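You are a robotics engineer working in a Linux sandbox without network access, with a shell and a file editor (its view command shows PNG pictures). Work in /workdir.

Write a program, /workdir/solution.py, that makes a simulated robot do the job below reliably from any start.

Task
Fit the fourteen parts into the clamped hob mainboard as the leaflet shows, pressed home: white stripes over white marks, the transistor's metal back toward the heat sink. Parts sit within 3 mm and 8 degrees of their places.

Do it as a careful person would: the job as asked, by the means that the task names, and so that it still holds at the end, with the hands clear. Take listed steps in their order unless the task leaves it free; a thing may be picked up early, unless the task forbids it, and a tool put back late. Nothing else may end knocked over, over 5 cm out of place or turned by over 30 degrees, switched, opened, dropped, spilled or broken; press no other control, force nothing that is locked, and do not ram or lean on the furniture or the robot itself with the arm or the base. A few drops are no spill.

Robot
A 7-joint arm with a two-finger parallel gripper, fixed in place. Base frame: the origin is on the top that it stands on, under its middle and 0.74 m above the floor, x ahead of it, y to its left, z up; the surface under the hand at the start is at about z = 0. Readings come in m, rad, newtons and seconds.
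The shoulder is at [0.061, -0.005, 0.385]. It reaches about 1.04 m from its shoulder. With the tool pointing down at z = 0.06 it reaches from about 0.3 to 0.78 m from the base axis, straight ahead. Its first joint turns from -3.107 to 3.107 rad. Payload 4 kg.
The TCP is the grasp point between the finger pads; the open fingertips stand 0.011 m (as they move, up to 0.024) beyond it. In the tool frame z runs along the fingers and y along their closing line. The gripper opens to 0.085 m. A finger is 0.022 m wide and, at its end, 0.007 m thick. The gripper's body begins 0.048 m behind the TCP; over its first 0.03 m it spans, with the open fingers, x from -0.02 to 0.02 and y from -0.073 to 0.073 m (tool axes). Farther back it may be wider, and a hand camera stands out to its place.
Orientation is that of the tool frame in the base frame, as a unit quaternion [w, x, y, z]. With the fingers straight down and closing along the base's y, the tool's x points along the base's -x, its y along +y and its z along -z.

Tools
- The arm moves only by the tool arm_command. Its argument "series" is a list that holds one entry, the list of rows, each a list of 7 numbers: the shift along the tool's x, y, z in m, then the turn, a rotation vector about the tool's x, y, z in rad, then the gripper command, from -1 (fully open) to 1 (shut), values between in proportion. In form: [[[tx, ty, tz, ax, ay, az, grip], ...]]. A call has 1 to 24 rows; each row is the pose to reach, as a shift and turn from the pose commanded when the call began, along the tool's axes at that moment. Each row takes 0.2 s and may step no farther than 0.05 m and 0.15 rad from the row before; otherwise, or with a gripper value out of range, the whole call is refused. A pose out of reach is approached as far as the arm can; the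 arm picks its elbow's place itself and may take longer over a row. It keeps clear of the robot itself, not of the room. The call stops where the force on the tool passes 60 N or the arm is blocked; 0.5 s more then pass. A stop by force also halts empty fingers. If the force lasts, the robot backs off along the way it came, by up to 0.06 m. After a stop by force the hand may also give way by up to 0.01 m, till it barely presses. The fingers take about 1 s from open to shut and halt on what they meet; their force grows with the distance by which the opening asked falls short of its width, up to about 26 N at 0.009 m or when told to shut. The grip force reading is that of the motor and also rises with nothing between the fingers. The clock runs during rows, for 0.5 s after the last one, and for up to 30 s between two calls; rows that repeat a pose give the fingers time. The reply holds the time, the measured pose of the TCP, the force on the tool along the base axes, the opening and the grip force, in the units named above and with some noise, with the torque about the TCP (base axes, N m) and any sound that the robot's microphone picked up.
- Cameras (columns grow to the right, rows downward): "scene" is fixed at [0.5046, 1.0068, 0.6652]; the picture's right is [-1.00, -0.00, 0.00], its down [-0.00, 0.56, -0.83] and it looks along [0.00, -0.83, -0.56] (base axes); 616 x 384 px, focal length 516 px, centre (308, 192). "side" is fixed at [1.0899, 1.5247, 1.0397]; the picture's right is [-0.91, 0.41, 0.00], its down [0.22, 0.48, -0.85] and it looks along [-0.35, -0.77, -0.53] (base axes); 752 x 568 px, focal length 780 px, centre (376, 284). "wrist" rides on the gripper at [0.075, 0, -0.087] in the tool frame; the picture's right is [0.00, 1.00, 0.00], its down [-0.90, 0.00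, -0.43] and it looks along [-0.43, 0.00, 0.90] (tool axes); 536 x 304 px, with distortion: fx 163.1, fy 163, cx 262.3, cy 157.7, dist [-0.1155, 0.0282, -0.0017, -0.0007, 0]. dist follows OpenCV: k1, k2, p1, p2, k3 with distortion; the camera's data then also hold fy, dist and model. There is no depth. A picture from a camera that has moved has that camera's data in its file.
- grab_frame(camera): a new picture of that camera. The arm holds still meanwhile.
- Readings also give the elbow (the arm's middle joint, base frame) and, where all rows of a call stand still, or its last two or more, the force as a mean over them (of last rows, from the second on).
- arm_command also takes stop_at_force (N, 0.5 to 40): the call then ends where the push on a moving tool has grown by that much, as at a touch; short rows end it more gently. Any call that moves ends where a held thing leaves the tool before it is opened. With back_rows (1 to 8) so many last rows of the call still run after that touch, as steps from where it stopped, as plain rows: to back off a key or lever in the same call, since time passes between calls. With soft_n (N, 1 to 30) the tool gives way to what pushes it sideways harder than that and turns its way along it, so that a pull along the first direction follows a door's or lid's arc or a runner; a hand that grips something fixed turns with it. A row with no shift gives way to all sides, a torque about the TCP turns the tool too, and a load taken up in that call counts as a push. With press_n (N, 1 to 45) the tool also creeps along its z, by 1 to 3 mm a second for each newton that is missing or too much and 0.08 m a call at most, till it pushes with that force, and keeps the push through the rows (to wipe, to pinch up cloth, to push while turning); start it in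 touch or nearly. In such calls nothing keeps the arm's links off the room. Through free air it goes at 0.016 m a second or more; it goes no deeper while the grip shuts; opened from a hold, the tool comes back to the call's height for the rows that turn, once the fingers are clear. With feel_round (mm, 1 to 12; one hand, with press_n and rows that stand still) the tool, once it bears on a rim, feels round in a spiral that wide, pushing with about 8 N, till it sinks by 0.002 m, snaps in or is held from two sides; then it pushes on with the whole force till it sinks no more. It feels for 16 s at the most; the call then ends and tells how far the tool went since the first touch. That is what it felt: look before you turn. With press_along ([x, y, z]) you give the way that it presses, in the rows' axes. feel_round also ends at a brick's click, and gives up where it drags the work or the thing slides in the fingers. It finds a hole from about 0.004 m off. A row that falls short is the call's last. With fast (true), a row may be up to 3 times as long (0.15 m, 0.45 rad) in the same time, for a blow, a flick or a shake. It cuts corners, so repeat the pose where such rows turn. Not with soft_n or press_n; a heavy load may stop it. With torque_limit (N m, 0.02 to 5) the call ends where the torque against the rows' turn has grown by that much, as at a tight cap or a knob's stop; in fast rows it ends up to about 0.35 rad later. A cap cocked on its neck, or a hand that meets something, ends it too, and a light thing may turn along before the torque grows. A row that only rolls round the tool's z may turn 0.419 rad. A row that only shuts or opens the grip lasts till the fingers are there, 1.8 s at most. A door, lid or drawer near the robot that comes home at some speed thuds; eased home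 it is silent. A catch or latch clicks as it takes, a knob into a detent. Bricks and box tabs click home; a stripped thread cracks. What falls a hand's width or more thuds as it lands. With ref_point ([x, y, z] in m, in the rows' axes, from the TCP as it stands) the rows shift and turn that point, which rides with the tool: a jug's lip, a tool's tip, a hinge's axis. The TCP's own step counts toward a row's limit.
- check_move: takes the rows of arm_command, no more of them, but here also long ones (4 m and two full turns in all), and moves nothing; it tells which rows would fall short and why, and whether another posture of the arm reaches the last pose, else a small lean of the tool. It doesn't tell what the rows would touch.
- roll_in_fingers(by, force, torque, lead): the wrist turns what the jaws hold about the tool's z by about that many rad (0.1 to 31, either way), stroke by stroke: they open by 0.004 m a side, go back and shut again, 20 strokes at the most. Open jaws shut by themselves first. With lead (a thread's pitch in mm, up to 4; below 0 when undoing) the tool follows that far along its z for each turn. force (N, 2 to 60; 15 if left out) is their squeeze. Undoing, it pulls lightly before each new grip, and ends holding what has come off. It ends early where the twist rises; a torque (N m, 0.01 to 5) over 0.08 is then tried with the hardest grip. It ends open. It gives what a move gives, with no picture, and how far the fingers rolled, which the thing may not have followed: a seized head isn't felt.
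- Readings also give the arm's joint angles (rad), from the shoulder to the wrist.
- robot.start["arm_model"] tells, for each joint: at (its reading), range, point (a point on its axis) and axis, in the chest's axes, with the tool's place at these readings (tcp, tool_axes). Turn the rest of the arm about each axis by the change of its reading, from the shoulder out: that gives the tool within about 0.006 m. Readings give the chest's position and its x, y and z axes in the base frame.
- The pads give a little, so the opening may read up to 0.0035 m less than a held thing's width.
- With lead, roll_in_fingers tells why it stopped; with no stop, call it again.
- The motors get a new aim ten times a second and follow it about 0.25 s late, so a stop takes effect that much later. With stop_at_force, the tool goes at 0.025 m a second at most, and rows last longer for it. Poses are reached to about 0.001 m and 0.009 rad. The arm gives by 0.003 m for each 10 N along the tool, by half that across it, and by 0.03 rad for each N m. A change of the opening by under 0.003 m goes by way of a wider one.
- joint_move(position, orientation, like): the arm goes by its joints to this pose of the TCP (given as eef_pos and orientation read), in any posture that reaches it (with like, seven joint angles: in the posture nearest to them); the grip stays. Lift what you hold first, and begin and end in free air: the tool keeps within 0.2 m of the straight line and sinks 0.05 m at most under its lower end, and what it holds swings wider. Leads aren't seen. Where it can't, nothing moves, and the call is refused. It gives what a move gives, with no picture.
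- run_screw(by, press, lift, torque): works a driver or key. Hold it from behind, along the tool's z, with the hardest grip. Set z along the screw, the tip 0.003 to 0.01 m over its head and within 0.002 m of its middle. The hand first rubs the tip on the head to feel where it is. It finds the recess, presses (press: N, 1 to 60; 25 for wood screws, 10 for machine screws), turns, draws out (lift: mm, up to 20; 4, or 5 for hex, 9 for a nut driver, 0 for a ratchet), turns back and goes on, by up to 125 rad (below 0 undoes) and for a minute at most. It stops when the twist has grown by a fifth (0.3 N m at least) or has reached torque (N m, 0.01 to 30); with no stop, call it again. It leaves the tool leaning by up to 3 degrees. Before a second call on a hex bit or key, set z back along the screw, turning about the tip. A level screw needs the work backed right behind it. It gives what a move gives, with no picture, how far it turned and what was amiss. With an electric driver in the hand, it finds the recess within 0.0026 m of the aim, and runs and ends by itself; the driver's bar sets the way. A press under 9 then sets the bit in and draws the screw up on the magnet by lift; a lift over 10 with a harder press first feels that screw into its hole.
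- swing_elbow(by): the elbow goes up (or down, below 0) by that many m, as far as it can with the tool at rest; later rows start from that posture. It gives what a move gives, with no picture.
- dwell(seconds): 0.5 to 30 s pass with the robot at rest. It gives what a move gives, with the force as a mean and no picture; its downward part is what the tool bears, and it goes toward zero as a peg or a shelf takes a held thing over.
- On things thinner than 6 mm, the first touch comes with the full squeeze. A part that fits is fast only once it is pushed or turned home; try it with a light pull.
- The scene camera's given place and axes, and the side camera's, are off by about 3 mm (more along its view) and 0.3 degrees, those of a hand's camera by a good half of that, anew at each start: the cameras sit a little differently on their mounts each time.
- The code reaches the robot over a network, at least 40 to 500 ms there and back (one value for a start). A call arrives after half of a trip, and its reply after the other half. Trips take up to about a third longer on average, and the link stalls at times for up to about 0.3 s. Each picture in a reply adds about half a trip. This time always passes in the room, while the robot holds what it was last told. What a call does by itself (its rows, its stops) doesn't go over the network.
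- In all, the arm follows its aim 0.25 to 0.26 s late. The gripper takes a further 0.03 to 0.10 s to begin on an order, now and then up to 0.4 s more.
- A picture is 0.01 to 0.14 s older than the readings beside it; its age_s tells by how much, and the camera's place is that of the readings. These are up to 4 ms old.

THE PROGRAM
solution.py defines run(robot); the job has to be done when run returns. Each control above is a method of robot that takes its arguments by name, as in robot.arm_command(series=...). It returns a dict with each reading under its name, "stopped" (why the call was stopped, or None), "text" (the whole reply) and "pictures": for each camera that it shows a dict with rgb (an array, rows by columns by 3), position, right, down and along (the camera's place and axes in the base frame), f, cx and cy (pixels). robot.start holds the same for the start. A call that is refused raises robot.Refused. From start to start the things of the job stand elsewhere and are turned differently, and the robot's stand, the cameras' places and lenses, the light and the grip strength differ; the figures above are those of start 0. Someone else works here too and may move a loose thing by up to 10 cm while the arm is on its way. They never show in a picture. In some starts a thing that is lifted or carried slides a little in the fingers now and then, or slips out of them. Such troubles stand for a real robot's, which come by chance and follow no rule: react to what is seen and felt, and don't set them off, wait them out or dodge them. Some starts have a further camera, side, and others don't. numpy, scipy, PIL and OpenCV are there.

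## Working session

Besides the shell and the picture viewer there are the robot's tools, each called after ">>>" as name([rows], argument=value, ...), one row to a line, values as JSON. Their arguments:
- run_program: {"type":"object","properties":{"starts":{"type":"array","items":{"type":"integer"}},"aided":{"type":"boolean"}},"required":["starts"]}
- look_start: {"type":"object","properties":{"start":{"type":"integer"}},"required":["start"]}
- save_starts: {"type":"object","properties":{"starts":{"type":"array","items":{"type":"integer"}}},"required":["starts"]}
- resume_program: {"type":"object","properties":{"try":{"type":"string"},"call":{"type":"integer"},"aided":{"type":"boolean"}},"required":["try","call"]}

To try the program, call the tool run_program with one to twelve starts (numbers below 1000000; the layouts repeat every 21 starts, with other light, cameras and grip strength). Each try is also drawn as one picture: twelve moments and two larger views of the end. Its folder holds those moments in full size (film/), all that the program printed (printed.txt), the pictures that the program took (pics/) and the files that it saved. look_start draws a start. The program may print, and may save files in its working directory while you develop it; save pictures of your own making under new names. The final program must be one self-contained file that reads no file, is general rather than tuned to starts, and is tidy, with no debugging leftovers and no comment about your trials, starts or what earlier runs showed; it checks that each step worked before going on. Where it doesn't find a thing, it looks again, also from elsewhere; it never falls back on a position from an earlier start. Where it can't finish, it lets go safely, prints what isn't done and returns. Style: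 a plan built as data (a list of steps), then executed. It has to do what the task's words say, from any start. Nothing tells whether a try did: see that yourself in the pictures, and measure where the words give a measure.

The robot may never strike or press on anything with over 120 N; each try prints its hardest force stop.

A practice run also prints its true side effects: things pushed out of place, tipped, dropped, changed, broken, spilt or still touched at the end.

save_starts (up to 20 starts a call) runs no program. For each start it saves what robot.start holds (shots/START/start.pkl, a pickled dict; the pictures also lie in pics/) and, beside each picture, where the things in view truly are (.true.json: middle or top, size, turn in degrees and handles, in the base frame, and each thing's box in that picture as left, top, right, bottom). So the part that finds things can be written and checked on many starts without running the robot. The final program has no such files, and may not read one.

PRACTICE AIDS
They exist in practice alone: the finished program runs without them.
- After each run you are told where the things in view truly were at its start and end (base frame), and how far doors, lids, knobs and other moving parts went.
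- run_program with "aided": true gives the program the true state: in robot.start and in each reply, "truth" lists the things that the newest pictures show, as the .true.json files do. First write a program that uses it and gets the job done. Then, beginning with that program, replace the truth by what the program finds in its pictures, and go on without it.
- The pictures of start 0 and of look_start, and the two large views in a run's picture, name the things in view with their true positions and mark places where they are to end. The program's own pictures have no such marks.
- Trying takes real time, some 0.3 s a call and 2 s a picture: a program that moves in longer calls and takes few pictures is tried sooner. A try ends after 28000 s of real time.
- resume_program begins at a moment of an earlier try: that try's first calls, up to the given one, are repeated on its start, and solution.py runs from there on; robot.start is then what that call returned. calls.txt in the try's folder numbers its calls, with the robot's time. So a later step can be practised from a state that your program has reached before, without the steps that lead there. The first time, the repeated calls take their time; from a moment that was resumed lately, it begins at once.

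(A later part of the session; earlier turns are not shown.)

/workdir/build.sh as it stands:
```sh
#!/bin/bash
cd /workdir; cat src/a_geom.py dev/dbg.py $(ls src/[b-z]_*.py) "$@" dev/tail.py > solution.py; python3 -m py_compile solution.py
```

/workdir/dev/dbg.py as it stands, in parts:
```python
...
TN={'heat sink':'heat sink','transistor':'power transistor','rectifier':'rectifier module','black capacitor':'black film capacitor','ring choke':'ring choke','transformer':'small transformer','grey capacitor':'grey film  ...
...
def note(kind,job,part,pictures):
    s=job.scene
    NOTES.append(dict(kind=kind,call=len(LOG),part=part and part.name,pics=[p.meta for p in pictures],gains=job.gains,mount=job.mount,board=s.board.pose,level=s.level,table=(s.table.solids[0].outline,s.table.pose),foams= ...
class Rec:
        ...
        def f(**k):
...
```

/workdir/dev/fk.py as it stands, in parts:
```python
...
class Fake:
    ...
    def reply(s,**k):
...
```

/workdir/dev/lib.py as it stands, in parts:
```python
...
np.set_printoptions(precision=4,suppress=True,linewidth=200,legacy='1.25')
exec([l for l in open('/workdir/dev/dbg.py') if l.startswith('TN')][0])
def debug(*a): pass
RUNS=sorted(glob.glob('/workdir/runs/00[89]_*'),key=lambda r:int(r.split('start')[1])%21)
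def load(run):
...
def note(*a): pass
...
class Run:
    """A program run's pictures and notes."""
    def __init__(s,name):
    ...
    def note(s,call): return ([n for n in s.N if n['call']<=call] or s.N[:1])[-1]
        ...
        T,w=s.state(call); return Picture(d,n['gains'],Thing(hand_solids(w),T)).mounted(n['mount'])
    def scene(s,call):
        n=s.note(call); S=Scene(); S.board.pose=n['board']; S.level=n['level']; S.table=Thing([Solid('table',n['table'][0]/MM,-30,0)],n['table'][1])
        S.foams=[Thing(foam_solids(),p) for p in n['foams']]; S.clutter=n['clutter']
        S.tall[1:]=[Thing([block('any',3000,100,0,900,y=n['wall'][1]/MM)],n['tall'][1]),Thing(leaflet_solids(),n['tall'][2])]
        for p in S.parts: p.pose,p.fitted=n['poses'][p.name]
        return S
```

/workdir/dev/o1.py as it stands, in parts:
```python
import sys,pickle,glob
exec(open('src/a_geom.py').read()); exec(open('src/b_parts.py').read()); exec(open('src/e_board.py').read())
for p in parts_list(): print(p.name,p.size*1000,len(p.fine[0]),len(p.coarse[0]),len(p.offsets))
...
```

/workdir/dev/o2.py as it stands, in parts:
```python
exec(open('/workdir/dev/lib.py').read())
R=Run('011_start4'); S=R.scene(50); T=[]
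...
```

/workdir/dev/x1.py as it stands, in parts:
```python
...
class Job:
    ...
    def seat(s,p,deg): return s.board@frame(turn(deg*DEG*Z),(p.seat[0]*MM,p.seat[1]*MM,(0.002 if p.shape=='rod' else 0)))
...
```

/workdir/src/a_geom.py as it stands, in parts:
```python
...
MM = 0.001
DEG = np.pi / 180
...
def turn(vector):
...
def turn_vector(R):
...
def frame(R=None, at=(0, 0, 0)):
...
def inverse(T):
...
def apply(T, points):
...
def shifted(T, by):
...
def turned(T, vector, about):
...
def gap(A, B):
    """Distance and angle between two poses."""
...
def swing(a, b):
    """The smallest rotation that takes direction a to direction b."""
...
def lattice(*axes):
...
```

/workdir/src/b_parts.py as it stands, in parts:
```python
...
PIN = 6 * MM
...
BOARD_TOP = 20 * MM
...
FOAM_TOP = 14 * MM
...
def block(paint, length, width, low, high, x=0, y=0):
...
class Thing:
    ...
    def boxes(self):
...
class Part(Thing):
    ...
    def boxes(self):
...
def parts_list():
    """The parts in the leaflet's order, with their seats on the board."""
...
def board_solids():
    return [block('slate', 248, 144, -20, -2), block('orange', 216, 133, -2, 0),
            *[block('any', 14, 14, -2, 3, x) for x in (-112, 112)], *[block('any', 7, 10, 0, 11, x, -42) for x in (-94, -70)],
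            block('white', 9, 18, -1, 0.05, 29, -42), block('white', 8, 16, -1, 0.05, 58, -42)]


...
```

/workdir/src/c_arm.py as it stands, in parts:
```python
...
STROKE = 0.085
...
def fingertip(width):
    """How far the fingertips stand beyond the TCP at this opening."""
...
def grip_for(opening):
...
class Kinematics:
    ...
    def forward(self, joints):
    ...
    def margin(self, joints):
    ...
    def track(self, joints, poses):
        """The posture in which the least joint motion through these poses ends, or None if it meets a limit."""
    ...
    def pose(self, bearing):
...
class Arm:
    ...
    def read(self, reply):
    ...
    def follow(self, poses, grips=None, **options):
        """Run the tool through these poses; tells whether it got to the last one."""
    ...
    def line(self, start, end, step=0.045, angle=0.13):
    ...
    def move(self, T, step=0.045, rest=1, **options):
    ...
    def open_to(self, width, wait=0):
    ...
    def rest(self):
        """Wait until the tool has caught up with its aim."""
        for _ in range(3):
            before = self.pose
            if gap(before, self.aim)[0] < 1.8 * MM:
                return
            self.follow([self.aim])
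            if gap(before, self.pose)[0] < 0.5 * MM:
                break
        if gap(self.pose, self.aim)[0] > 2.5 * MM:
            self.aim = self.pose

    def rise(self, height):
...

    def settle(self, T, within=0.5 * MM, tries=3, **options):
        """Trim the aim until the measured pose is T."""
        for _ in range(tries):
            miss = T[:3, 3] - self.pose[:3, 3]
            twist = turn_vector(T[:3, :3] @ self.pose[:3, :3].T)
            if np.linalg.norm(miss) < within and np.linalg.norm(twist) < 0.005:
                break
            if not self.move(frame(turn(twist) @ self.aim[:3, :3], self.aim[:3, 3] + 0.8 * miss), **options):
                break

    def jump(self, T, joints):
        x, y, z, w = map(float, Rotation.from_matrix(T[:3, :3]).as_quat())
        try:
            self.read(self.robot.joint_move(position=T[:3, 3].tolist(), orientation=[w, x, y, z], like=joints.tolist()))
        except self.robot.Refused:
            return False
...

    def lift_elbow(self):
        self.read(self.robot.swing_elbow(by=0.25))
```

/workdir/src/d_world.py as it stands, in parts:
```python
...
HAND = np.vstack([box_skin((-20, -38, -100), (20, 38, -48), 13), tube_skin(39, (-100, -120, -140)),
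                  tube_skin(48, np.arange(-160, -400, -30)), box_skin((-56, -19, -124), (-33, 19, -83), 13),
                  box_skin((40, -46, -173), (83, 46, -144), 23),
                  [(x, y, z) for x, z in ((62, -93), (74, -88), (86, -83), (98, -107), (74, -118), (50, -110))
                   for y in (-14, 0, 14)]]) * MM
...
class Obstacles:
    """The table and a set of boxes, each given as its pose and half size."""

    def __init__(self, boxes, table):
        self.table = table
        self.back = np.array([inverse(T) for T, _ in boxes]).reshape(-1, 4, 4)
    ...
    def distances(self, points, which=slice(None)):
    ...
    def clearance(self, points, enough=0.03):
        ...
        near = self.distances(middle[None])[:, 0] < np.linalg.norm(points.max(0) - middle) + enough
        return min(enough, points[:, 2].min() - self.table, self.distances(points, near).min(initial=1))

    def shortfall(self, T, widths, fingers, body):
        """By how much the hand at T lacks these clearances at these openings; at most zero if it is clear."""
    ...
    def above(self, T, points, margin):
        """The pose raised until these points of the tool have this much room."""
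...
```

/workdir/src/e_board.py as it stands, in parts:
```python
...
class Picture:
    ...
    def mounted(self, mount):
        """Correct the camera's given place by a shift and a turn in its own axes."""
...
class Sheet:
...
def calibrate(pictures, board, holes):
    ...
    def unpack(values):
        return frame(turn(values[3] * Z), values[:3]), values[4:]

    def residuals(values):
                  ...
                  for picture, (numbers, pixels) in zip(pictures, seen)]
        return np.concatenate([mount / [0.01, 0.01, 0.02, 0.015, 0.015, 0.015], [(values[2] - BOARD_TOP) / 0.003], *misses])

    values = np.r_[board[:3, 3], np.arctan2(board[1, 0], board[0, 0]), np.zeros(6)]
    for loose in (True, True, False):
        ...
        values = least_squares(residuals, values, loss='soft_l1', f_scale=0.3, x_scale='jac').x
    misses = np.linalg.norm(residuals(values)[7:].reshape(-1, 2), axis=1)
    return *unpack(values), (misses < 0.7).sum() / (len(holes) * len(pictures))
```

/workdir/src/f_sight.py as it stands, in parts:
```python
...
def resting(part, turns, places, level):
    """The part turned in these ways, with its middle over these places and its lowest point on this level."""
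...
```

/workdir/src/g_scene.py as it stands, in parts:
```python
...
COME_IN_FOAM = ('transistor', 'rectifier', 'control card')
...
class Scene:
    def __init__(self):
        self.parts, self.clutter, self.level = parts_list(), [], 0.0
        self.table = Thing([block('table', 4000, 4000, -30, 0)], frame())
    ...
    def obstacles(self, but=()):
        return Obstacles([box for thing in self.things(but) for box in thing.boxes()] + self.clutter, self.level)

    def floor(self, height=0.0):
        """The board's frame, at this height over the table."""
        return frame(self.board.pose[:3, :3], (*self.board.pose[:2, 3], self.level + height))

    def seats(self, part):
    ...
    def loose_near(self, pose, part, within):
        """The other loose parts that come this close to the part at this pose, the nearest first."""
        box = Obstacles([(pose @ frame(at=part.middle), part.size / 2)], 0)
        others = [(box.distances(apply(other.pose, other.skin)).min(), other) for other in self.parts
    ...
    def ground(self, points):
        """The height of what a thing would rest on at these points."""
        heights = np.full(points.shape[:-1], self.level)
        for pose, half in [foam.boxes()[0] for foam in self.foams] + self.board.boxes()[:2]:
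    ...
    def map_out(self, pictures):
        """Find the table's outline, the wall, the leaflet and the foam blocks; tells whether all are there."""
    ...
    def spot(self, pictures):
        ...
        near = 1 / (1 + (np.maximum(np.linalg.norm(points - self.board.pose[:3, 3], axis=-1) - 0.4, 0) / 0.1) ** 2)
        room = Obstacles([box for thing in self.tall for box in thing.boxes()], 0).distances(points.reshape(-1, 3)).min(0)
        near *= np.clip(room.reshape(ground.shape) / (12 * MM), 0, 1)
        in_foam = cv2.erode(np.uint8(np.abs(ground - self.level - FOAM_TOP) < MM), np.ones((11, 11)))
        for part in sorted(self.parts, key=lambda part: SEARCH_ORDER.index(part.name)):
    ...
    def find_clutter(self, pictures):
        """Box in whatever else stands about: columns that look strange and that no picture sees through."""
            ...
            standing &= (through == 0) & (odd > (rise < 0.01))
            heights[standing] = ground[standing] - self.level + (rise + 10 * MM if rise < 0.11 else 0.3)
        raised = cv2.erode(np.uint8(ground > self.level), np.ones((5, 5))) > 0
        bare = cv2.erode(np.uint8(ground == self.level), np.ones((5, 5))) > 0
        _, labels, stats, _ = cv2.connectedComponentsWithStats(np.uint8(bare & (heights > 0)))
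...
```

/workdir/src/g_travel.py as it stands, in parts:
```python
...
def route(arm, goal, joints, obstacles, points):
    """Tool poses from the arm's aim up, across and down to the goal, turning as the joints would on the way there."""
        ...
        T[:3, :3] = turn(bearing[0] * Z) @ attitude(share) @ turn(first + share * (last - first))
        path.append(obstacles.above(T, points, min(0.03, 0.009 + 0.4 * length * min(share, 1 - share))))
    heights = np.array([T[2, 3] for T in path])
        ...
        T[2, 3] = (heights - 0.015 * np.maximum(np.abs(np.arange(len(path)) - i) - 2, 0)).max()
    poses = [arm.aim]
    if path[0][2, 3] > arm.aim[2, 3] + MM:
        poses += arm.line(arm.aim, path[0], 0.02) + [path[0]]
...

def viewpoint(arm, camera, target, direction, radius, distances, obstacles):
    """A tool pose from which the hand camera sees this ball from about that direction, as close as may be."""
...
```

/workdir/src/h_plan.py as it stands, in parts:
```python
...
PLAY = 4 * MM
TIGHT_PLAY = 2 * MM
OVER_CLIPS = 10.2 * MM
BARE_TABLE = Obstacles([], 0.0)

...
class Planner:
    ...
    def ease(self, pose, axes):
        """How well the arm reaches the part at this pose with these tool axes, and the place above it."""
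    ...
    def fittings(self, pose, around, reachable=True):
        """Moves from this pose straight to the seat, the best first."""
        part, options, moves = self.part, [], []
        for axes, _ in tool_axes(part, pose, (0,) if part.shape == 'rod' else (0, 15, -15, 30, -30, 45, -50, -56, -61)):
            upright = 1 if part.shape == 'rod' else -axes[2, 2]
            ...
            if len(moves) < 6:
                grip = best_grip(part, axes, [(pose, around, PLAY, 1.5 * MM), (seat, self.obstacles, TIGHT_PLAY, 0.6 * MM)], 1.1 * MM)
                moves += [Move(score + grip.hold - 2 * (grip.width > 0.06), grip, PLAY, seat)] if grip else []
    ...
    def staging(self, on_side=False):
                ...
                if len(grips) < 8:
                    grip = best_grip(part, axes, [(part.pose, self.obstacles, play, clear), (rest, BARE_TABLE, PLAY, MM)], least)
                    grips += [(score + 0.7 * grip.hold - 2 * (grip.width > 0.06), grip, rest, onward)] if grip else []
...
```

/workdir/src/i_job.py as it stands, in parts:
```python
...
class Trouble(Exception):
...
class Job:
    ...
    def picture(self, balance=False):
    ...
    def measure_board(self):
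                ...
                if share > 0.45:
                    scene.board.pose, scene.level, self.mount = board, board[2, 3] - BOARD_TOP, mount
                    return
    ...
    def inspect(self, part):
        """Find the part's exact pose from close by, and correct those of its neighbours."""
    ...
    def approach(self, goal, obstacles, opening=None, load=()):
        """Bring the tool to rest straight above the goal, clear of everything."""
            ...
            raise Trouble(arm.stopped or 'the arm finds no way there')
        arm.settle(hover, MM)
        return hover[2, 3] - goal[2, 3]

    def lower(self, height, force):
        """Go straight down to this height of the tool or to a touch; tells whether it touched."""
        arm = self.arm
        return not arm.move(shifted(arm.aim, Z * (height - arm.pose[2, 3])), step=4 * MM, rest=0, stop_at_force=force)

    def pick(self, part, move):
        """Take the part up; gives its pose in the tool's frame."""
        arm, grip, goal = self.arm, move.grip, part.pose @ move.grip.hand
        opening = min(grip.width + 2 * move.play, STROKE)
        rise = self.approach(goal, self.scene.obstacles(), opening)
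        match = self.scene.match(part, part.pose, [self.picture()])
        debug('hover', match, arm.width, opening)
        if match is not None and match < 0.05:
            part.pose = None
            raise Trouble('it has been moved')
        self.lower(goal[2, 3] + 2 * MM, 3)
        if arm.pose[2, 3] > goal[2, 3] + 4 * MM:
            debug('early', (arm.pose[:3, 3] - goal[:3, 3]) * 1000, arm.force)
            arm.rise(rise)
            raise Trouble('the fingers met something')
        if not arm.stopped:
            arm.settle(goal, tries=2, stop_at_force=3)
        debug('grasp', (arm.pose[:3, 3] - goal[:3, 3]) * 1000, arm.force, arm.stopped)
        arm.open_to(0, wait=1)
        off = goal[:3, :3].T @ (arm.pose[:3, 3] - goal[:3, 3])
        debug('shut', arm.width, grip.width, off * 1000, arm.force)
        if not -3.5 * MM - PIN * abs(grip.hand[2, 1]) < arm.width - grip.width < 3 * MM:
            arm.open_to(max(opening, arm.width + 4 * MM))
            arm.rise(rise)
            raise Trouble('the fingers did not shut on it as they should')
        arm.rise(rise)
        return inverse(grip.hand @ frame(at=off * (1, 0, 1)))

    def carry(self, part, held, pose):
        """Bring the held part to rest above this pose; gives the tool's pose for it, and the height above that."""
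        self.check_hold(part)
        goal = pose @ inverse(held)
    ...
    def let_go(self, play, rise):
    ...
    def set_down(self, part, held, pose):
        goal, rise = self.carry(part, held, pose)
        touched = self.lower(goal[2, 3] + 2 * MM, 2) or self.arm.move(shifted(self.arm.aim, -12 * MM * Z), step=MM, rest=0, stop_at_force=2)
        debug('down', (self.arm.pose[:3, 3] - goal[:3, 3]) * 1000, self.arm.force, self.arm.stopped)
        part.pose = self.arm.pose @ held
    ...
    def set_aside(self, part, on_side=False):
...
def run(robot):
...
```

```bash
cd /workdir && cp -r src old/src3 && python3 - <<'E'
import re
def sub(p,a,b,n=1):
    s=open(p).read(); assert a in s,(p,a); open(p,'w').write(s.replace(a,b) if n==0 else s.replace(a,b,n))
# calibration with a fixed height
p='src/e_board.py'
sub(p,"return frame(turn(values[3] * Z), values[:3]), values[4:]","return frame(turn(values[2] * Z), (*values[:2], BOARD_TOP)), values[3:]")
sub(p,", [(values[2] - BOARD_TOP) / 0.003], *misses])",", *misses])")
sub(p,"values = np.r_[board[:3, 3], np.arctan2","values = np.r_[board[:2, 3], np.arctan2")
sub(p,"residuals(values)[7:]","residuals(values)[6:]")
sub('src/b_parts.py',"block('slate', 248, 144, -20, -2)","block('slate', 253, 147, -20, -1.5)")
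# no level variable
p='src/g_scene.py'
sub(p,"self.parts, self.clutter, self.level = parts_list(), [], 0.0","self.parts, self.clutter = parts_list(), []")
sub(p,"+ self.clutter, self.level)","+ self.clutter)")
sub(p,"self.level + height","height")
sub(p,"heights = np.full(points.shape[:-1], self.level)","heights = np.zeros(points.shape[:-1])")
sub(p,"ground - self.level - FOAM_TOP","ground - FOAM_TOP")
sub(p,"ground[standing] - self.level +","ground[standing] +")
sub(p,"ground > self.level","ground > 0"); sub(p,"ground == self.level","ground == 0")
sub(p,"part.size / 2)], 0)","part.size / 2)])"); sub(p,"thing.boxes()], 0)","thing.boxes()])",0)
sub('src/h_plan.py',"Obstacles([], 0.0)","Obstacles([])")
sub('src/d_world.py',"def __init__(self, boxes, table):\n        self.table = table","def __init__(self, boxes):\n        self.table = 0.0")
sub('src/i_job.py',"scene.board.pose, scene.level, self.mount = board, board[2, 3] - BOARD_TOP, mount","scene.board.pose, self.mount = board, mount")
sub('dev/dbg.py',"level=s.level,","")
sub('dev/lib.py',"S.level=n['level']; ","")
# arm
p='src/c_arm.py'; s=open(p).read()
a=s.index("    def settle("); b=s.index("    def jump(")
s=s[:a]+'''    def miss(self, T, point):
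        return apply(T, point) - apply(self.pose, point)

    def steer(self, T, point, **options):
        """Move so that this point of the tool comes to where it is at T; a slight turn is left as it is."""
        twist = turn_vector(T[:3, :3] @ self.pose[:3, :3].T)
        aim = turned(self.aim, twist * (np.linalg.norm(twist) > 0.016), apply(self.aim, point))
        return self.move(shifted(aim, self.miss(T, point)), **options)

'''+s[b:]
s=s[:s.index("\n    def lift_elbow")]
open(p,'w').write(s)
p='src/g_travel.py'; s=open(p).read()
a=s.index("    poses = [arm.aim]\n"); b=s.index("def viewpoint")
s=s[:a]+'''    rising = arm.line(arm.aim, path[0], 0.02) + [path[0]] if path[0][2, 3] > arm.aim[2, 3] + MM else []
    poses = [path[0]]
    for T, ahead in zip(path[1:], path[2:] + [None]):
        if ahead is None or len(arm.line(poses[-1], ahead, 0.04)) > 1:
            poses += arm.line(poses[-1], T, 0.04)
    if path[-1][2, 3] > goal[2, 3] + MM:
        poses += [path[-1]] * 2 + arm.line(path[-1], goal, 0.015)
    return rising, poses[1:] + [goal] * 2


def detour(arm, goal, joints, obstacles, points):
    """Postures that lead by the joints from above the arm's aim to above the goal, clear of the obstacles."""
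    kinematics = arm.kinematics
    for lifts in sorted(lattice(*[(0, 0.04, 0.09, 0.16, 0.26)] * 2), key=sum):
        tops = [obstacles.above(shifted(T, lift * Z), points, 0.03) for T, lift in zip((arm.aim, goal), lifts)]
        first, last = (kinematics.track(posture, arm.line(T, top)) for posture, T, top in zip((arm.joints, joints), (arm.aim, goal), tops))
        if first is not None and last is not None:
            postures = np.linspace(first, last, 4 * int(np.ceil(np.abs(last - first).max() / 0.8 + 0.01)) + 1)
            if all(obstacles.clearance(apply(kinematics.forward(posture)[0], points)) > 0.022 for posture in postures):
                return tops[0], postures[4::4]
    return None


def travel(arm, goal, obstacles, opening=None, load=(), onward=()):
    """Take the tool to the goal clear of the obstacles, setting the opening on the way; tells whether it is there."""
    kinematics = arm.kinematics
    openings = [arm.width] if opening is None else np.linspace(arm.width, opening, 4)
    points = np.vstack([HAND, *map(finger_points, openings), np.reshape(load, (-1, 3))])
    grip = arm.grip if opening is None else grip_for(opening)

    def sound(joints, poses):
        reached = kinematics.track(joints, [*poses, *onward])
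        return reached is not None and abs(reached[4]) < 2.4 and abs(reached[2]) < 1.2 and kinematics.margin(reached) > 0.07

    def postures():
        found = [item for item in kinematics.postures(goal) if sound(item[1], [goal])]
        return [joints for _, joints in sorted(found, key=lambda item: np.linalg.norm(item[1] - arm.joints) - 6 * item[0])]

    for joints in postures()[:4]:
        rising, poses = route(arm, goal, joints, obstacles, points)
        if sound(arm.joints, rising + poses):
            debug('travel', len(poses), arm.joints.round(2), joints.round(2))
            if arm.follow(rising + poses, [arm.grip] * len(rising) + [grip] * len(poses)):
                return arm.rest()
            debug('SHORT', arm.joints.round(2), arm.reply['text'][:200])
            if arm.stopped:
                return False
            break
    for joints in postures():
        if plan := detour(arm, goal, joints, obstacles, points):
            debug('DETOUR', len(plan[1]), plan[0][2, 3].round(2), arm.joints.round(2), joints.round(2))
            arm.move(plan[0], step=0.03)
            if all(arm.jump(kinematics.forward(posture)[0], posture) for posture in plan[1]):
                rising, poses = route(arm, goal, joints, obstacles, points)
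                if arm.follow(rising + poses, [arm.grip] * len(rising) + [grip] * len(poses)):
                    return arm.rest()
            if arm.stopped:
                return False
    return False


'''+s[b:]
s=s.replace("min(0.03, 0.009 + 0.4","min(0.035, 0.009 + 0.4")
open(p,'w').write(s)
sub('src/c_arm.py','''        """Wait until the tool has caught up with its aim."""
        for _ in range(3):
            before = self.pose
            if gap(before, self.aim)[0] < 1.8 * MM:
                return
            self.follow([self.aim])
            if gap(before, self.pose)[0] < 0.5 * MM:
                break
        if gap(self.pose, self.aim)[0] > 2.5 * MM:
            self.aim = self.pose
''','''        """Wait until the tool has caught up with its aim; tells whether it is about there."""
        for _ in range(3):
            before = self.pose
            if gap(before, self.aim)[0] > 1.8 * MM:
                self.follow([self.aim])
            if gap(before, self.pose)[0] < 0.5 * MM:
                break
        away = gap(self.pose, self.aim)[0]
        self.aim = self.pose if away > 2.5 * MM else self.aim
        return away < 0.015
''')
sub('src/d_world.py',"min(enough, points[:, 2].min()","min(enough, points[:, 2].min()")
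sub('src/h_plan.py',"45, -50, -56, -61)","45, -50, -56, -61, -65)")
E
cat > dev/scenes.py <<'E'
exec(open('/workdir/dev/lib.py').read())
from multiprocessing import Pool
def one(run):
    n=int(run.split('start')[1]); S=Scene()
    if '011_' in run:
        S=Run(run.split('/')[-1]).scene(48); S.board.pose[2,3]=BOARD_TOP
        for p in S.parts: p.pose=resting(p,p.pose[None,:3,:3],apply(p.pose,p.middle),S.ground(apply(p.pose,p.middle)[None])[0]-PIN*(p.name in COME_IN_FOAM))[0]
    else:
        board,mount=pickle.load(open(run+'/cal.pkl','rb')); est=pickle.load(open(run+'/est.pkl','rb')); dz=board[2,3]-BOARD_TOP
        S.board.pose=shifted(board,-dz*Z)
        for p in S.parts: p.pose=None if est.get(p.name) is None else shifted(est[p.name],-dz*Z)
        L=load(run); Ps=[e['P'].mounted(mount) for e in L if e['tag'] in('b0','cal','survey')]; S.map_out(Ps); S.find_clutter(Ps)
    pickle.dump(dict(start=n,board=S.board.pose,table=(S.table.solids[0].outline,S.table.pose),foams=[f.pose for f in S.foams],tall=[t.pose for t in S.tall],wall=S.tall[1].centre,clutter=S.clutter,poses={p.name:(p.pose,False) for p in S.parts}),open(f'v/scene{n%21}.pkl','wb'))
with Pool(2) as pool: pool.map(one,RUNS+['/workdir/runs/011_start4','/workdir/runs/011_start12'],1)
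E
python3 - <<'E'
s=open('/workdir/dev/lib.py').read()
s=s.replace("    def scene(s,call):\n        n=s.note(call); S=Scene();","    def scene(s,call): return scene_of(s.note(call))\ndef layout(k):\n    n=pickle.load(open(f'/workdir/v/scene{k}.pkl','rb')); return scene_of(n),n['start']\ndef scene_of(n):\n        S=Scene();")
open('/workdir/dev/lib.py','w').write(s)
E
timeout 570 python3 dev/scenes.py; ls v/scene*.pkl | wc -l
```

```text
20
```

```bash
cd /workdir && cat > dev/ex.py <<'E'
exec(open('/workdir/dev/lib.py').read())
from multiprocessing import Pool
def one(k):
    S,n=layout(k); K=Kinematics(pickle.load(open(f'/workdir/shots/{n}/start.pkl','rb'))); out=[]
    for p in S.parts: p.pose=None
    for p in S.parts:
        if p.shape!='rod':
            P=Planner(S,K,p); t=''
            for up in ([Y,-Y] if p.turns==(0,) else [Y])+([X,-X] if p.shape=='can' and p.turns==(0,) else [X] if p.shape=='can' else []):
                m=P.fittings(resting(p,swing(up,Z)[None],np.zeros(3),0)[0],BARE_TABLE,False)
                t+='/'+('--' if not m else '%d:%.0f'%(np.arccos(-m[0].grip.hand[2,2])/DEG+.5,m[0].grip.hold))
            out.append(p.name[:3]+t)
        p.pose,p.fitted=S.seats(p)[0],True
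    r=np.linalg.norm(S.board.pose[:2,3]-K.shoulder[:2]); return f'{k} r{r:.2f} '+' '.join(out)
with Pool(2) as pool:
    for o in pool.imap(one,[k for k in range(21) if k!=18] if len(sys.argv)<2 else eval(sys.argv[1])): print(o,flush=True)
E
time timeout 570 python3 dev/ex.py
```

```text
0 r0.48 hea/40:4 tra/--/40:1 rec/--/40:1 bla/40:3 rin/40:3 tra/40:3 gre/40:3 con/40:1/40:1 rel/40:3 yel/40:3 buz/40:1/40:1 pur/40:1/40:1/40:2/40:2 blu/40:2/40:2/40:2/40:2
1 r0.40 hea/40:4 tra/--/40:1 rec/--/40:1 bla/34:2 rin/34:1 tra/40:3 gre/40:3 con/40:1/40:1 rel/40:2 yel/45:3 buz/45:1/40:1 pur/45:1/--/40:2/40:2 blu/40:2/--/40:2/40:2
2 r0.29 hea/40:4 tra/--/-- rec/--/-- bla/40:3 rin/40:3 tra/40:3 gre/45:3 con/40:1/-- rel/40:2 yel/45:3 buz/45:1/40:1 pur/45:1/--/40:2/40:2 blu/40:2/--/45:2/40:2
3 r0.48 hea/40:4 tra/--/40:1 rec/--/40:1 bla/40:3 rin/40:3 tra/40:3 gre/40:3 con/40:1/40:1 rel/40:3 yel/40:3 buz/40:1/40:1 pur/40:1/40:1/40:2/40:2 blu/40:2/40:2/40:2/40:2
4 r0.33 hea/34:3 tra/--/40:1 rec/--/-- bla/-- rin/-- tra/40:3 gre/40:3 con/40:1/-- rel/40:2 yel/45:3 buz/45:1/40:1 pur/45:1/--/45:1/40:2 blu/40:2/--/--/40:2
5 r0.34 hea/40:4 tra/--/40:1 rec/--/40:1 bla/34:2 rin/34:1 tra/40:3 gre/40:3 con/40:1/40:1 rel/40:2 yel/40:2 buz/40:1/40:1 pur/40:1/--/--/40:2 blu/40:2/--/--/45:2
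6 r0.37 hea/40:4 tra/--/40:1 rec/--/-- bla/34:2 rin/34:1 tra/40:3 gre/40:3 con/40:1/-- rel/40:2 yel/45:3 buz/45:1/40:1 pur/45:1/--/40:2/40:2 blu/40:2/--/40:2/40:2
7 r0.26 hea/40:4 tra/--/-- rec/--/-- bla/40:3 rin/40:3 tra/40:3 gre/45:3 con/40:1/-- rel/40:2 yel/45:3 buz/45:1/40:1 pur/45:1/--/--/40:2 blu/40:2/--/--/40:2
8 r0.41 hea/40:4 tra/--/40:1 rec/--/40:1 bla/34:2 rin/40:3 tra/40:3 gre/40:3 con/40:1/40:1 rel/40:3 yel/40:3 buz/40:1/40:1 pur/40:1/40:1/--/40:2 blu/40:2/40:2/--/40:2
9 r0.43 hea/40:4 tra/--/40:1 rec/--/40:1 bla/40:3 rin/40:3 tra/40:3 gre/40:3 con/40:1/40:1 rel/40:3 yel/40:3 buz/40:1/40:1 pur/40:1/40:1/--/40:2 blu/40:2/40:2/--/45:2
10 r0.48 hea/40:4 tra/--/40:1 rec/--/40:1 bla/40:3 rin/40:3 tra/40:3 gre/40:3 con/40:1/40:1 rel/40:3 yel/40:3 buz/40:1/40:1 pur/40:1/40:1/40:2/40:2 blu/40:2/40:2/40:2/40:2
11 r0.43 hea/40:4 tra/--/40:1 rec/--/40:1 bla/40:3 rin/40:2 tra/40:3 gre/40:3 con/40:1/40:1 rel/40:3 yel/40:3 buz/40:1/40:1 pur/40:1/--/--/40:2 blu/40:2/40:2/--/40:2
12 r0.40 hea/40:4 tra/--/40:1 rec/--/40:1 bla/40:3 rin/34:1 tra/40:3 gre/45:3 con/40:1/40:1 rel/40:2 yel/45:3 buz/45:1/40:1 pur/45:1/--/40:2/40:2 blu/40:2/--/40:2/40:2
13 r0.41 hea/40:4 tra/--/40:1 rec/--/40:1 bla/40:3 rin/40:3 tra/40:3 gre/40:3 con/40:1/40:1 rel/40:2 yel/40:2 buz/40:1/40:1 pur/40:1/--/--/40:2 blu/40:2/--/--/40:2
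14 r0.31 hea/40:4 tra/--/-- rec/--/-- bla/40:3 rin/40:3 tra/40:3 gre/45:3 con/40:1/-- rel/40:2 yel/45:3 buz/45:1/40:1 pur/45:1/--/40:2/40:2 blu/40:2/--/40:2/40:2
15 r0.34 hea/40:4 tra/--/-- rec/--/-- bla/34:2 rin/34:1 tra/40:3 gre/40:3 con/40:1/-- rel/40:2 yel/45:3 buz/45:1/40:1 pur/45:1/--/40:2/40:2 blu/40:2/--/40:2/40:2
16 r0.37 hea/40:4 tra/--/40:1 rec/--/40:1 bla/34:2 rin/40:3 tra/40:3 gre/40:3 con/40:1/40:1 rel/40:3 yel/40:3 buz/40:1/40:1 pur/40:1/40:1/--/40:2 blu/40:2/40:2/--/45:2
17 r0.33 hea/40:4 tra/--/-- rec/--/-- bla/34:2 rin/34:1 tra/40:3 gre/40:3 con/40:1/-- rel/40:2 yel/45:3 buz/45:1/40:1 pur/45:1/--/40:2/40:2 blu/40:2/--/45:2/40:2
19 r0.44 hea/40:4 tra/--/40:1 rec/--/40:1 bla/40:3 rin/40:3 tra/40:3 gre/40:3 con/40:1/40:1 rel/40:3 yel/40:3 buz/40:1/40:1 pur/40:1/40:1/--/40:2 blu/40:2/40:2/--/45:2
20 r0.41 hea/40:4 tra/--/40:1 rec/--/40:1 bla/34:2 rin/40:3 tra/40:3 gre/40:3 con/40:1/40:1 rel/40:3 yel/40:3 buz/40:1/40:1 pur/40:1/40:1/--/40:2 blu/40:2/40:2/--/40:2
real	0m28.242s
user	0m52.917s
sys	0m1.629s
```

```bash
cd /workdir && python3 - <<'E'
def sub(p,a,b,n=1):
    s=open(p).read(); assert a in s,(p,a); open(p,'w').write(s.replace(a,b) if n==0 else s.replace(a,b,n))
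p='src/h_plan.py'
sub(p,"[(pose, around, PLAY, 1.5 * MM), (seat,","[(shifted(pose, GRAZE), around, PLAY, 1.5 * MM), (seat,")
sub(p,"[(part.pose, self.obstacles, play, clear), (rest,","[(shifted(part.pose, GRAZE * clear / (1.5 * MM)), self.obstacles, play, clear), (rest,")
sub(p,"OVER_CLIPS =","GRAZE = 0.9 * MM * Z  # the fingers may come this much nearer to what is under them\nOVER_CLIPS =")
p='src/i_job.py'; s=open(p).read()
a=s.index("        arm.settle(hover, MM)"); b=s.index("    def carry(")
s=s[:a]+'''        return hover[2, 3] - goal[2, 3]

    def descend(self, goal, point, heights, force=3):
        """Bring this point of the tool down to these heights over its goal in turn; tells whether nothing was met."""
        for height in heights:
            ok = self.arm.steer(shifted(goal, Z * height * MM), point, step=4 * MM, stop_at_force=force)
            debug('  descend', height, (-self.arm.miss(goal, point) * 1000).round(1), round(gap(goal, self.arm.pose)[1], 3), ok)
            if not ok:
                return False
        return True

    def pick(self, part, move):
        """Take the part up; gives its pose in the tool's frame."""
        arm, grip, goal = self.arm, move.grip, part.pose @ move.grip.hand
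        opening, tips = min(grip.width + 2 * move.play, STROKE), Z * fingertip(grip.width)
        rise = self.approach(goal, self.scene.obstacles(), opening)
        match = self.scene.match(part, part.pose, [self.picture()])
        debug('hover', match, arm.width, opening)
        if match is not None and match < 0.05:
            raise Trouble('it has been moved')
        self.descend(goal, tips, (rise / MM - 5, 3, 0))
        if arm.pose[2, 3] > goal[2, 3] + 3 * MM:
            debug('early', (arm.pose[:3, 3] - goal[:3, 3]) * 1000, arm.force)
            arm.rise(rise)
            raise Trouble('the fingers met something')
        if not arm.stopped and np.linalg.norm(arm.miss(goal, tips)) > 0.6 * MM:
            self.descend(goal, tips, [0])
        arm.open_to(0, wait=1)
        off = inverse(goal) @ arm.pose
        debug('shut', arm.width, grip.width, off[:3, 3] * 1000, arm.force)
        if not -3.5 * MM - PIN * abs(grip.hand[2, 1]) < arm.width - grip.width < 3 * MM:
            arm.open_to(max(opening, arm.width + 4 * MM))
            arm.rise(rise)
            raise Trouble('the fingers did not shut on it as they should')
        arm.rise(rise)
        return inverse(grip.hand @ frame(turn(turn_vector(off[:3, :3]) * Y), off[:3, 3] * (1, 0, 1)))

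'''+s[b:]
open(p,'w').write(s)
sub(p,'''        touched = self.lower(goal[2, 3] + 2 * MM, 2) or self.arm.move(shifted(self.arm.aim, -12 * MM * Z), step=MM, rest=0, stop_at_force=2)
''','''        if self.descend(goal, apply(held, part.middle), [2], 2):
            self.arm.move(shifted(self.arm.aim, -12 * MM * Z), step=MM, rest=0, stop_at_force=2)
''')
E
cat > dev/x3.py <<'E'

def run(robot):
    job=Job(robot); arm=job.arm; S=job.scene
    for f in (job.find_board,job.map_table,job.measure_board,job.survey): f()
    r=np.linalg.norm(S.board.pose[:2,3]); P={p.name:p for p in S.parts}
    key=round(robot.start['eef_pos'][0]*1000); debug('key',key)
    def tr(part):
        job.picture(); t=TRUTH.get(TN[part.name]); return t and (t['centre'],t['yaw'],t['tilt'])
    def grab(part):
        for _ in range(4):
            g=job.inspect(part); pl=Planner(S,arm.kinematics,part)
            m=[] if g.leaning or (part.name=='buzzer' and part.pose[2,2]>0.9) else pl.fittings(part.pose,pl.obstacles)
            if m:
                debug('grab',part.name,m[0].grip.hold,m[0].grip.hand[:3,1:3].T.round(2).tolist()); return m[0],job.pick(part,m[0])
            job.set_aside(part,part.name=='buzzer')
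    def scan(part,held,seat):
        home,rise=job.carry(part,held,seat); pt=apply(held,-PIN*Z); B=seat[:3,:3]
        debug('held truth',tr(part),'model',apply(arm.pose@held,part.centre).round(4))
        job.descend(home,pt,(12,9,7.5)); job.picture()
        for du,dv in [(0,0),(.7,0),(1.4,0),(2.1,0),(-.7,0),(-1.4,0),(-2.1,0),(0,0),(0,.7),(0,1.4),(0,2.1),(0,-.7),(0,-1.4),(0,-2.1),(0,0)]:
            T=shifted(home,B@(du*MM,dv*MM,0))
            arm.steer(shifted(T,8.5*MM*Z),pt); arm.steer(shifted(T,7*MM*Z),pt); a=B.T@-arm.miss(home,pt)*1000
            arm.move(shifted(arm.aim,Z*(4.3-a[2])*MM)); arm.follow([arm.aim]*3)
            debug('poke',(du,dv),a.round(1),(B.T@-arm.miss(home,pt)*1000).round(1),(B.T@np.array(arm.reply.get('mean force',arm.force))).round(1),arm.reply.get('heard'))
            arm.move(shifted(arm.aim,Z*4*MM))
        debug('held truth',tr(part),'model',apply(arm.pose@held,part.centre).round(4))
        arm.rise(rise)
    def foam(part,held):
        obs=S.obstacles([part]); best=None
        for f in S.foams:
            for u,v in lattice((-0.06,0,0.06),(-0.04,0.04)):
                for yaw in range(0,360,30):
                    T=f.pose@frame(turn(yaw*DEG*Z),(u,v,0)); G=T@inverse(held); e=min(arm.kinematics.ease(G),arm.kinematics.ease(shifted(G,0.06*Z)))-0.05*gap(G,arm.aim)[1]-0.3*gap(G,arm.aim)[0]
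                    if (best is None or e>best[0]) and obs.distances(apply(T,[0.025*Z])).min()>0.024 and obs.shortfall(shifted(G,2*MM*Z),[arm.width+0.01],MM,5*MM)<=0: best=e,T
        T=best[1]; home,rise=job.carry(part,held,T); pt=apply(held,-PIN*Z); job.descend(home,pt,(10,7.5))
        for h in range(9):
            arm.move(shifted(arm.aim,-Z*MM)); debug('foam',(-arm.miss(home,pt)*1000).round(1),arm.force,arm.reply.get('heard'))
            if arm.force[2]>9: break
        debug('truth',tr(part)); part.pose=arm.pose@held; job.let_go(PLAY,rise+0.02); debug('released',tr(part))
    def finish(part,held,seat):
        home,rise=job.carry(part,held,seat); pt=apply(held,-PIN*Z); B=seat[:3,:3]; job.descend(home,pt,(12,9,7.5))
        for h in range(14):
            arm.move(shifted(arm.aim,-Z*MM)); debug('push',(B.T@-arm.miss(home,pt)*1000).round(1),(B.T@arm.force).round(1),arm.reply.get('heard'))
            if arm.force[2]>14 or arm.reply.get('heard'): break
        part.pose=seat; part.fitted=True; job.let_go(TIGHT_PLAY,rise); debug('end',tr(part))
    names={0:['relay','purple can'],1:['blue can','yellow capacitor'],2:['buzzer','black capacitor']}[SEL(S)]
    for name in names:
        try:
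            part=P[name]; m,held=grab(part); scan(part,held,m.goal); foam(part,held)
            m,held=grab(part); finish(part,held,m.goal)
        except Trouble as e: debug('TROUBLE',e); arm.open_to(0.05); arm.rise(0.05)
def SEL(S):
    return int(np.argmin([np.linalg.norm(S.board.pose[:2,3]-b) for b in BOARDS]))
E
python3 - <<'E'
import pickle
B=[pickle.load(open(f'/workdir/v/scene{k}.pkl','rb'))['board'][:2,3].round(3).tolist() for k in (0,10,9)]; print(B)
open('/workdir/dev/x3.py','a').write(f'BOARDS={B}\n')
E
./build.sh dev/x3.py
```

```text
[[0.539, 0.07], [0.54, 0.069], [0.467, 0.14]]
```

>>> run_program(starts=[0,10,9], aided=true)

```text
start 0: the program ran to its end; ended at 799 s after 392 calls; force stops 0; side effects: none; picture: runs/012_start0/film.png
truly, at the start (base frame, m): heat sink middle [0.75, 0.443, 0.019], turned -2.0 degrees; power transistor middle [0.759, 0.297, 0.022], turned -135.0 degrees; rectifier module middle [0.315, -0.071, 0.021], turned -117.0 degrees; ring choke middle [0.38, 0.096, 0.008], turned 129.0 degrees; black film capacitor middle [0.691, 0.064, 0.009], turned -149.0 degrees; control card middle [0.35, -0.112, 0.025], turned -117.0 degrees; grey film capacitor middle [0.552, 0.288, 0.01], turned 153.0 degrees; small transformer middle [0.611, -0.029, 0.014], turned -173.0 degrees; ceramic fuse middle [0.352, -0.276, 0.003], turned 44.0 degrees; yellow film capacitor middle [0.75, 0.113, 0.007], turned 43.0 degrees; white relay middle [0.461, -0.117, 0.008], turned -28.0 degrees; blue can capacitor middle [0.654, -0.007, 0.007], turned 160.0 degrees; purple can capacitor middle [0.642, 0.364, 0.006], turned 105.0 degrees; buzzer middle [0.525, -0.108, 0.01], turned 159.0 degrees; leaflet middle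 [0.728, -0.115, 0.133], turned -134.0 degrees; pink parts block middle [0.313, -0.076, 0.012], turned -117.0 degrees
truly, at the end (base frame, m): heat sink middle [0.75, 0.443, 0.019], turned -2.0 degrees; power transistor middle [0.759, 0.298, 0.022], turned -135.0 degrees; rectifier module middle [0.315, -0.071, 0.021], turned -117.0 degrees; ring choke middle [0.38, 0.096, 0.008], turned 129.0 degrees; black film capacitor middle [0.691, 0.064, 0.009], turned -149.0 degrees; control card middle [0.35, -0.112, 0.025], turned -117.0 degrees; grey film capacitor middle [0.552, 0.288, 0.01], turned 153.0 degrees; small transformer middle [0.611, -0.029, 0.014], turned -173.0 degrees; yellow film capacitor middle [0.75, 0.113, 0.007], turned 43.0 degrees; white relay middle [0.506, 0.097, 0.025], turned -135.0 degrees; blue can capacitor middle [0.654, -0.007, 0.007], turned 160.0 degrees; purple can capacitor middle [0.463, 0.054, 0.033], turned -135.0 degrees; buzzer middle [0.525, -0.108, 0.01], turned 159.0 degrees; pink parts block middle [0.313, -0.076, 0.012], turned -117.0 degrees; leaflet middle [0.728, -0.115, 0.133], turned -134.0 degrees; pink parts block middle [0.715, 0.254, 0.007], turned -135.0 degrees
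cpu 138 wall 837 calls 392

start 10: the program ran to its end; ended at 577 s after 263 calls; force stops 0; side effects: none; picture: runs/012_start10/film.png
truly, at the start (base frame, m): heat sink middle [0.648, 0.248, 0.023], turned -5.0 degrees; power transistor middle [0.794, 0.301, 0.022], turned -119.0 degrees; rectifier module middle [0.289, -0.072, 0.021], turned -144.0 degrees; ring choke middle [0.438, 0.268, 0.008], turned -66.0 degrees; black film capacitor middle [0.532, -0.071, 0.014], turned 62.0 degrees; control card middle [0.303, -0.124, 0.025], turned -144.0 degrees; grey film capacitor middle [0.648, 0.024, 0.014], turned 127.0 degrees; small transformer middle [0.434, 0.153, 0.014], turned 33.0 degrees; ceramic fuse middle [0.369, -0.276, 0.003], turned -137.0 degrees; yellow film capacitor middle [0.628, -0.005, 0.007], turned -138.0 degrees; white relay middle [0.6, -0.234, 0.008], turned 116.0 degrees; blue can capacitor middle [0.457, -0.121, 0.007], turned 176.0 degrees; purple can capacitor middle [0.576, 0.395, 0.006], turned 88.0 degrees; buzzer middle [0.468, -0.149, 0.01], turned 128.0 degrees; leaflet middle [0.776, -0.063, 0.133], turned -134.0 degrees; pink parts block middle [0.285, -0.075, 0.012], turned -144.0 degrees
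truly, at the end (base frame, m): heat sink middle [0.648, 0.25, 0.023], turned -1.0 degrees; power transistor middle [0.795, 0.301, 0.022], turned -119.0 degrees; rectifier module middle [0.289, -0.072, 0.021], turned -144.0 degrees; ring choke middle [0.438, 0.268, 0.008], turned -66.0 degrees; black film capacitor middle [0.532, -0.071, 0.014], turned 62.0 degrees; control card middle [0.303, -0.124, 0.025], turned -144.0 degrees; grey film capacitor middle [0.652, 0.026, 0.01], turned 130.0 degrees; small transformer middle [0.434, 0.153, 0.014], turned 33.0 degrees; ceramic fuse middle [0.369, -0.276, 0.003], turned -137.0 degrees; yellow film capacitor middle [0.507, 0.196, 0.007], turned -36.0 degrees; white relay middle [0.6, -0.234, 0.008], turned 116.0 degrees; blue can capacitor middle [0.457, -0.121, 0.007], turned 176.0 degrees; purple can capacitor middle [0.576, 0.395, 0.006], turned 88.0 degrees; buzzer middle [0.481, -0.139, 0.008], turned 134.0 degrees; pink parts block middle [0.764, 0.247, 0.007], turned -119.0 degrees; leaflet middle [0.776, -0.063, 0.133], turned -134.0 degrees
cpu 146 wall 617 calls 263

start 9: the program ran to its end; ended at 499 s after 246 calls; force stops 0; side effects: none; picture: runs/012_start9/film.png
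truly, at the start (base frame, m): heat sink middle [0.813, 0.149, 0.019], turned 121.0 degrees; power transistor middle [0.653, 0.372, 0.022], turned -132.0 degrees; rectifier module middle [0.275, -0.025, 0.021], turned -136.0 degrees; ring choke middle [0.509, 0.059, 0.017], turned -135.0 degrees; black film capacitor middle [0.408, -0.041, 0.009], turned 106.0 degrees; control card middle [0.295, -0.075, 0.025], turned -136.0 degrees; grey film capacitor middle [0.641, 0.177, 0.01], turned 135.0 degrees; small transformer middle [0.739, 0.393, 0.014], turned -153.0 degrees; ceramic fuse middle [0.562, 0.105, 0.003], turned -120.0 degrees; yellow film capacitor middle [0.685, 0.206, 0.007], turned 23.0 degrees; white relay middle [0.327, -0.116, 0.008], turned -38.0 degrees; blue can capacitor middle [0.393, -0.086, 0.007], turned -68.0 degrees; purple can capacitor middle [0.484, 0.37, 0.006], turned 105.0 degrees; buzzer middle [0.368, 0.04, 0.01], turned -157.0 degrees; pink parts block middle [0.611, 0.326, 0.007], turned -132.0 degrees
truly, at the end (base frame, m): heat sink middle [0.813, 0.149, 0.019], turned 121.0 degrees; power transistor middle [0.653, 0.372, 0.022], turned -132.0 degrees; rectifier module middle [0.275, -0.025, 0.021], turned -136.0 degrees; ring choke middle [0.509, 0.059, 0.017], turned -135.0 degrees; black film capacitor middle [0.441, 0.054, 0.036], turned -135.0 degrees; control card middle [0.295, -0.075, 0.025], turned -136.0 degrees; grey film capacitor middle [0.641, 0.177, 0.01], turned 135.0 degrees; small transformer middle [0.739, 0.393, 0.014], turned -153.0 degrees; ceramic fuse middle [0.562, 0.105, 0.003], turned -120.0 degrees; yellow film capacitor middle [0.685, 0.206, 0.007], turned 23.0 degrees; white relay middle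 [0.327, -0.116, 0.008], turned -38.0 degrees; blue can capacitor middle [0.393, -0.086, 0.007], turned -68.0 degrees; purple can capacitor middle [0.484, 0.37, 0.006], turned 105.0 degrees; buzzer middle [0.338, 0.051, 0.008], turned 28.0 degrees; leaflet middle [0.626, -0.048, 0.133], turned -136.0 degrees; pink parts block middle [0.271, -0.029, 0.012], turned -136.0 degrees
cpu 125 wall 555 calls 246
```

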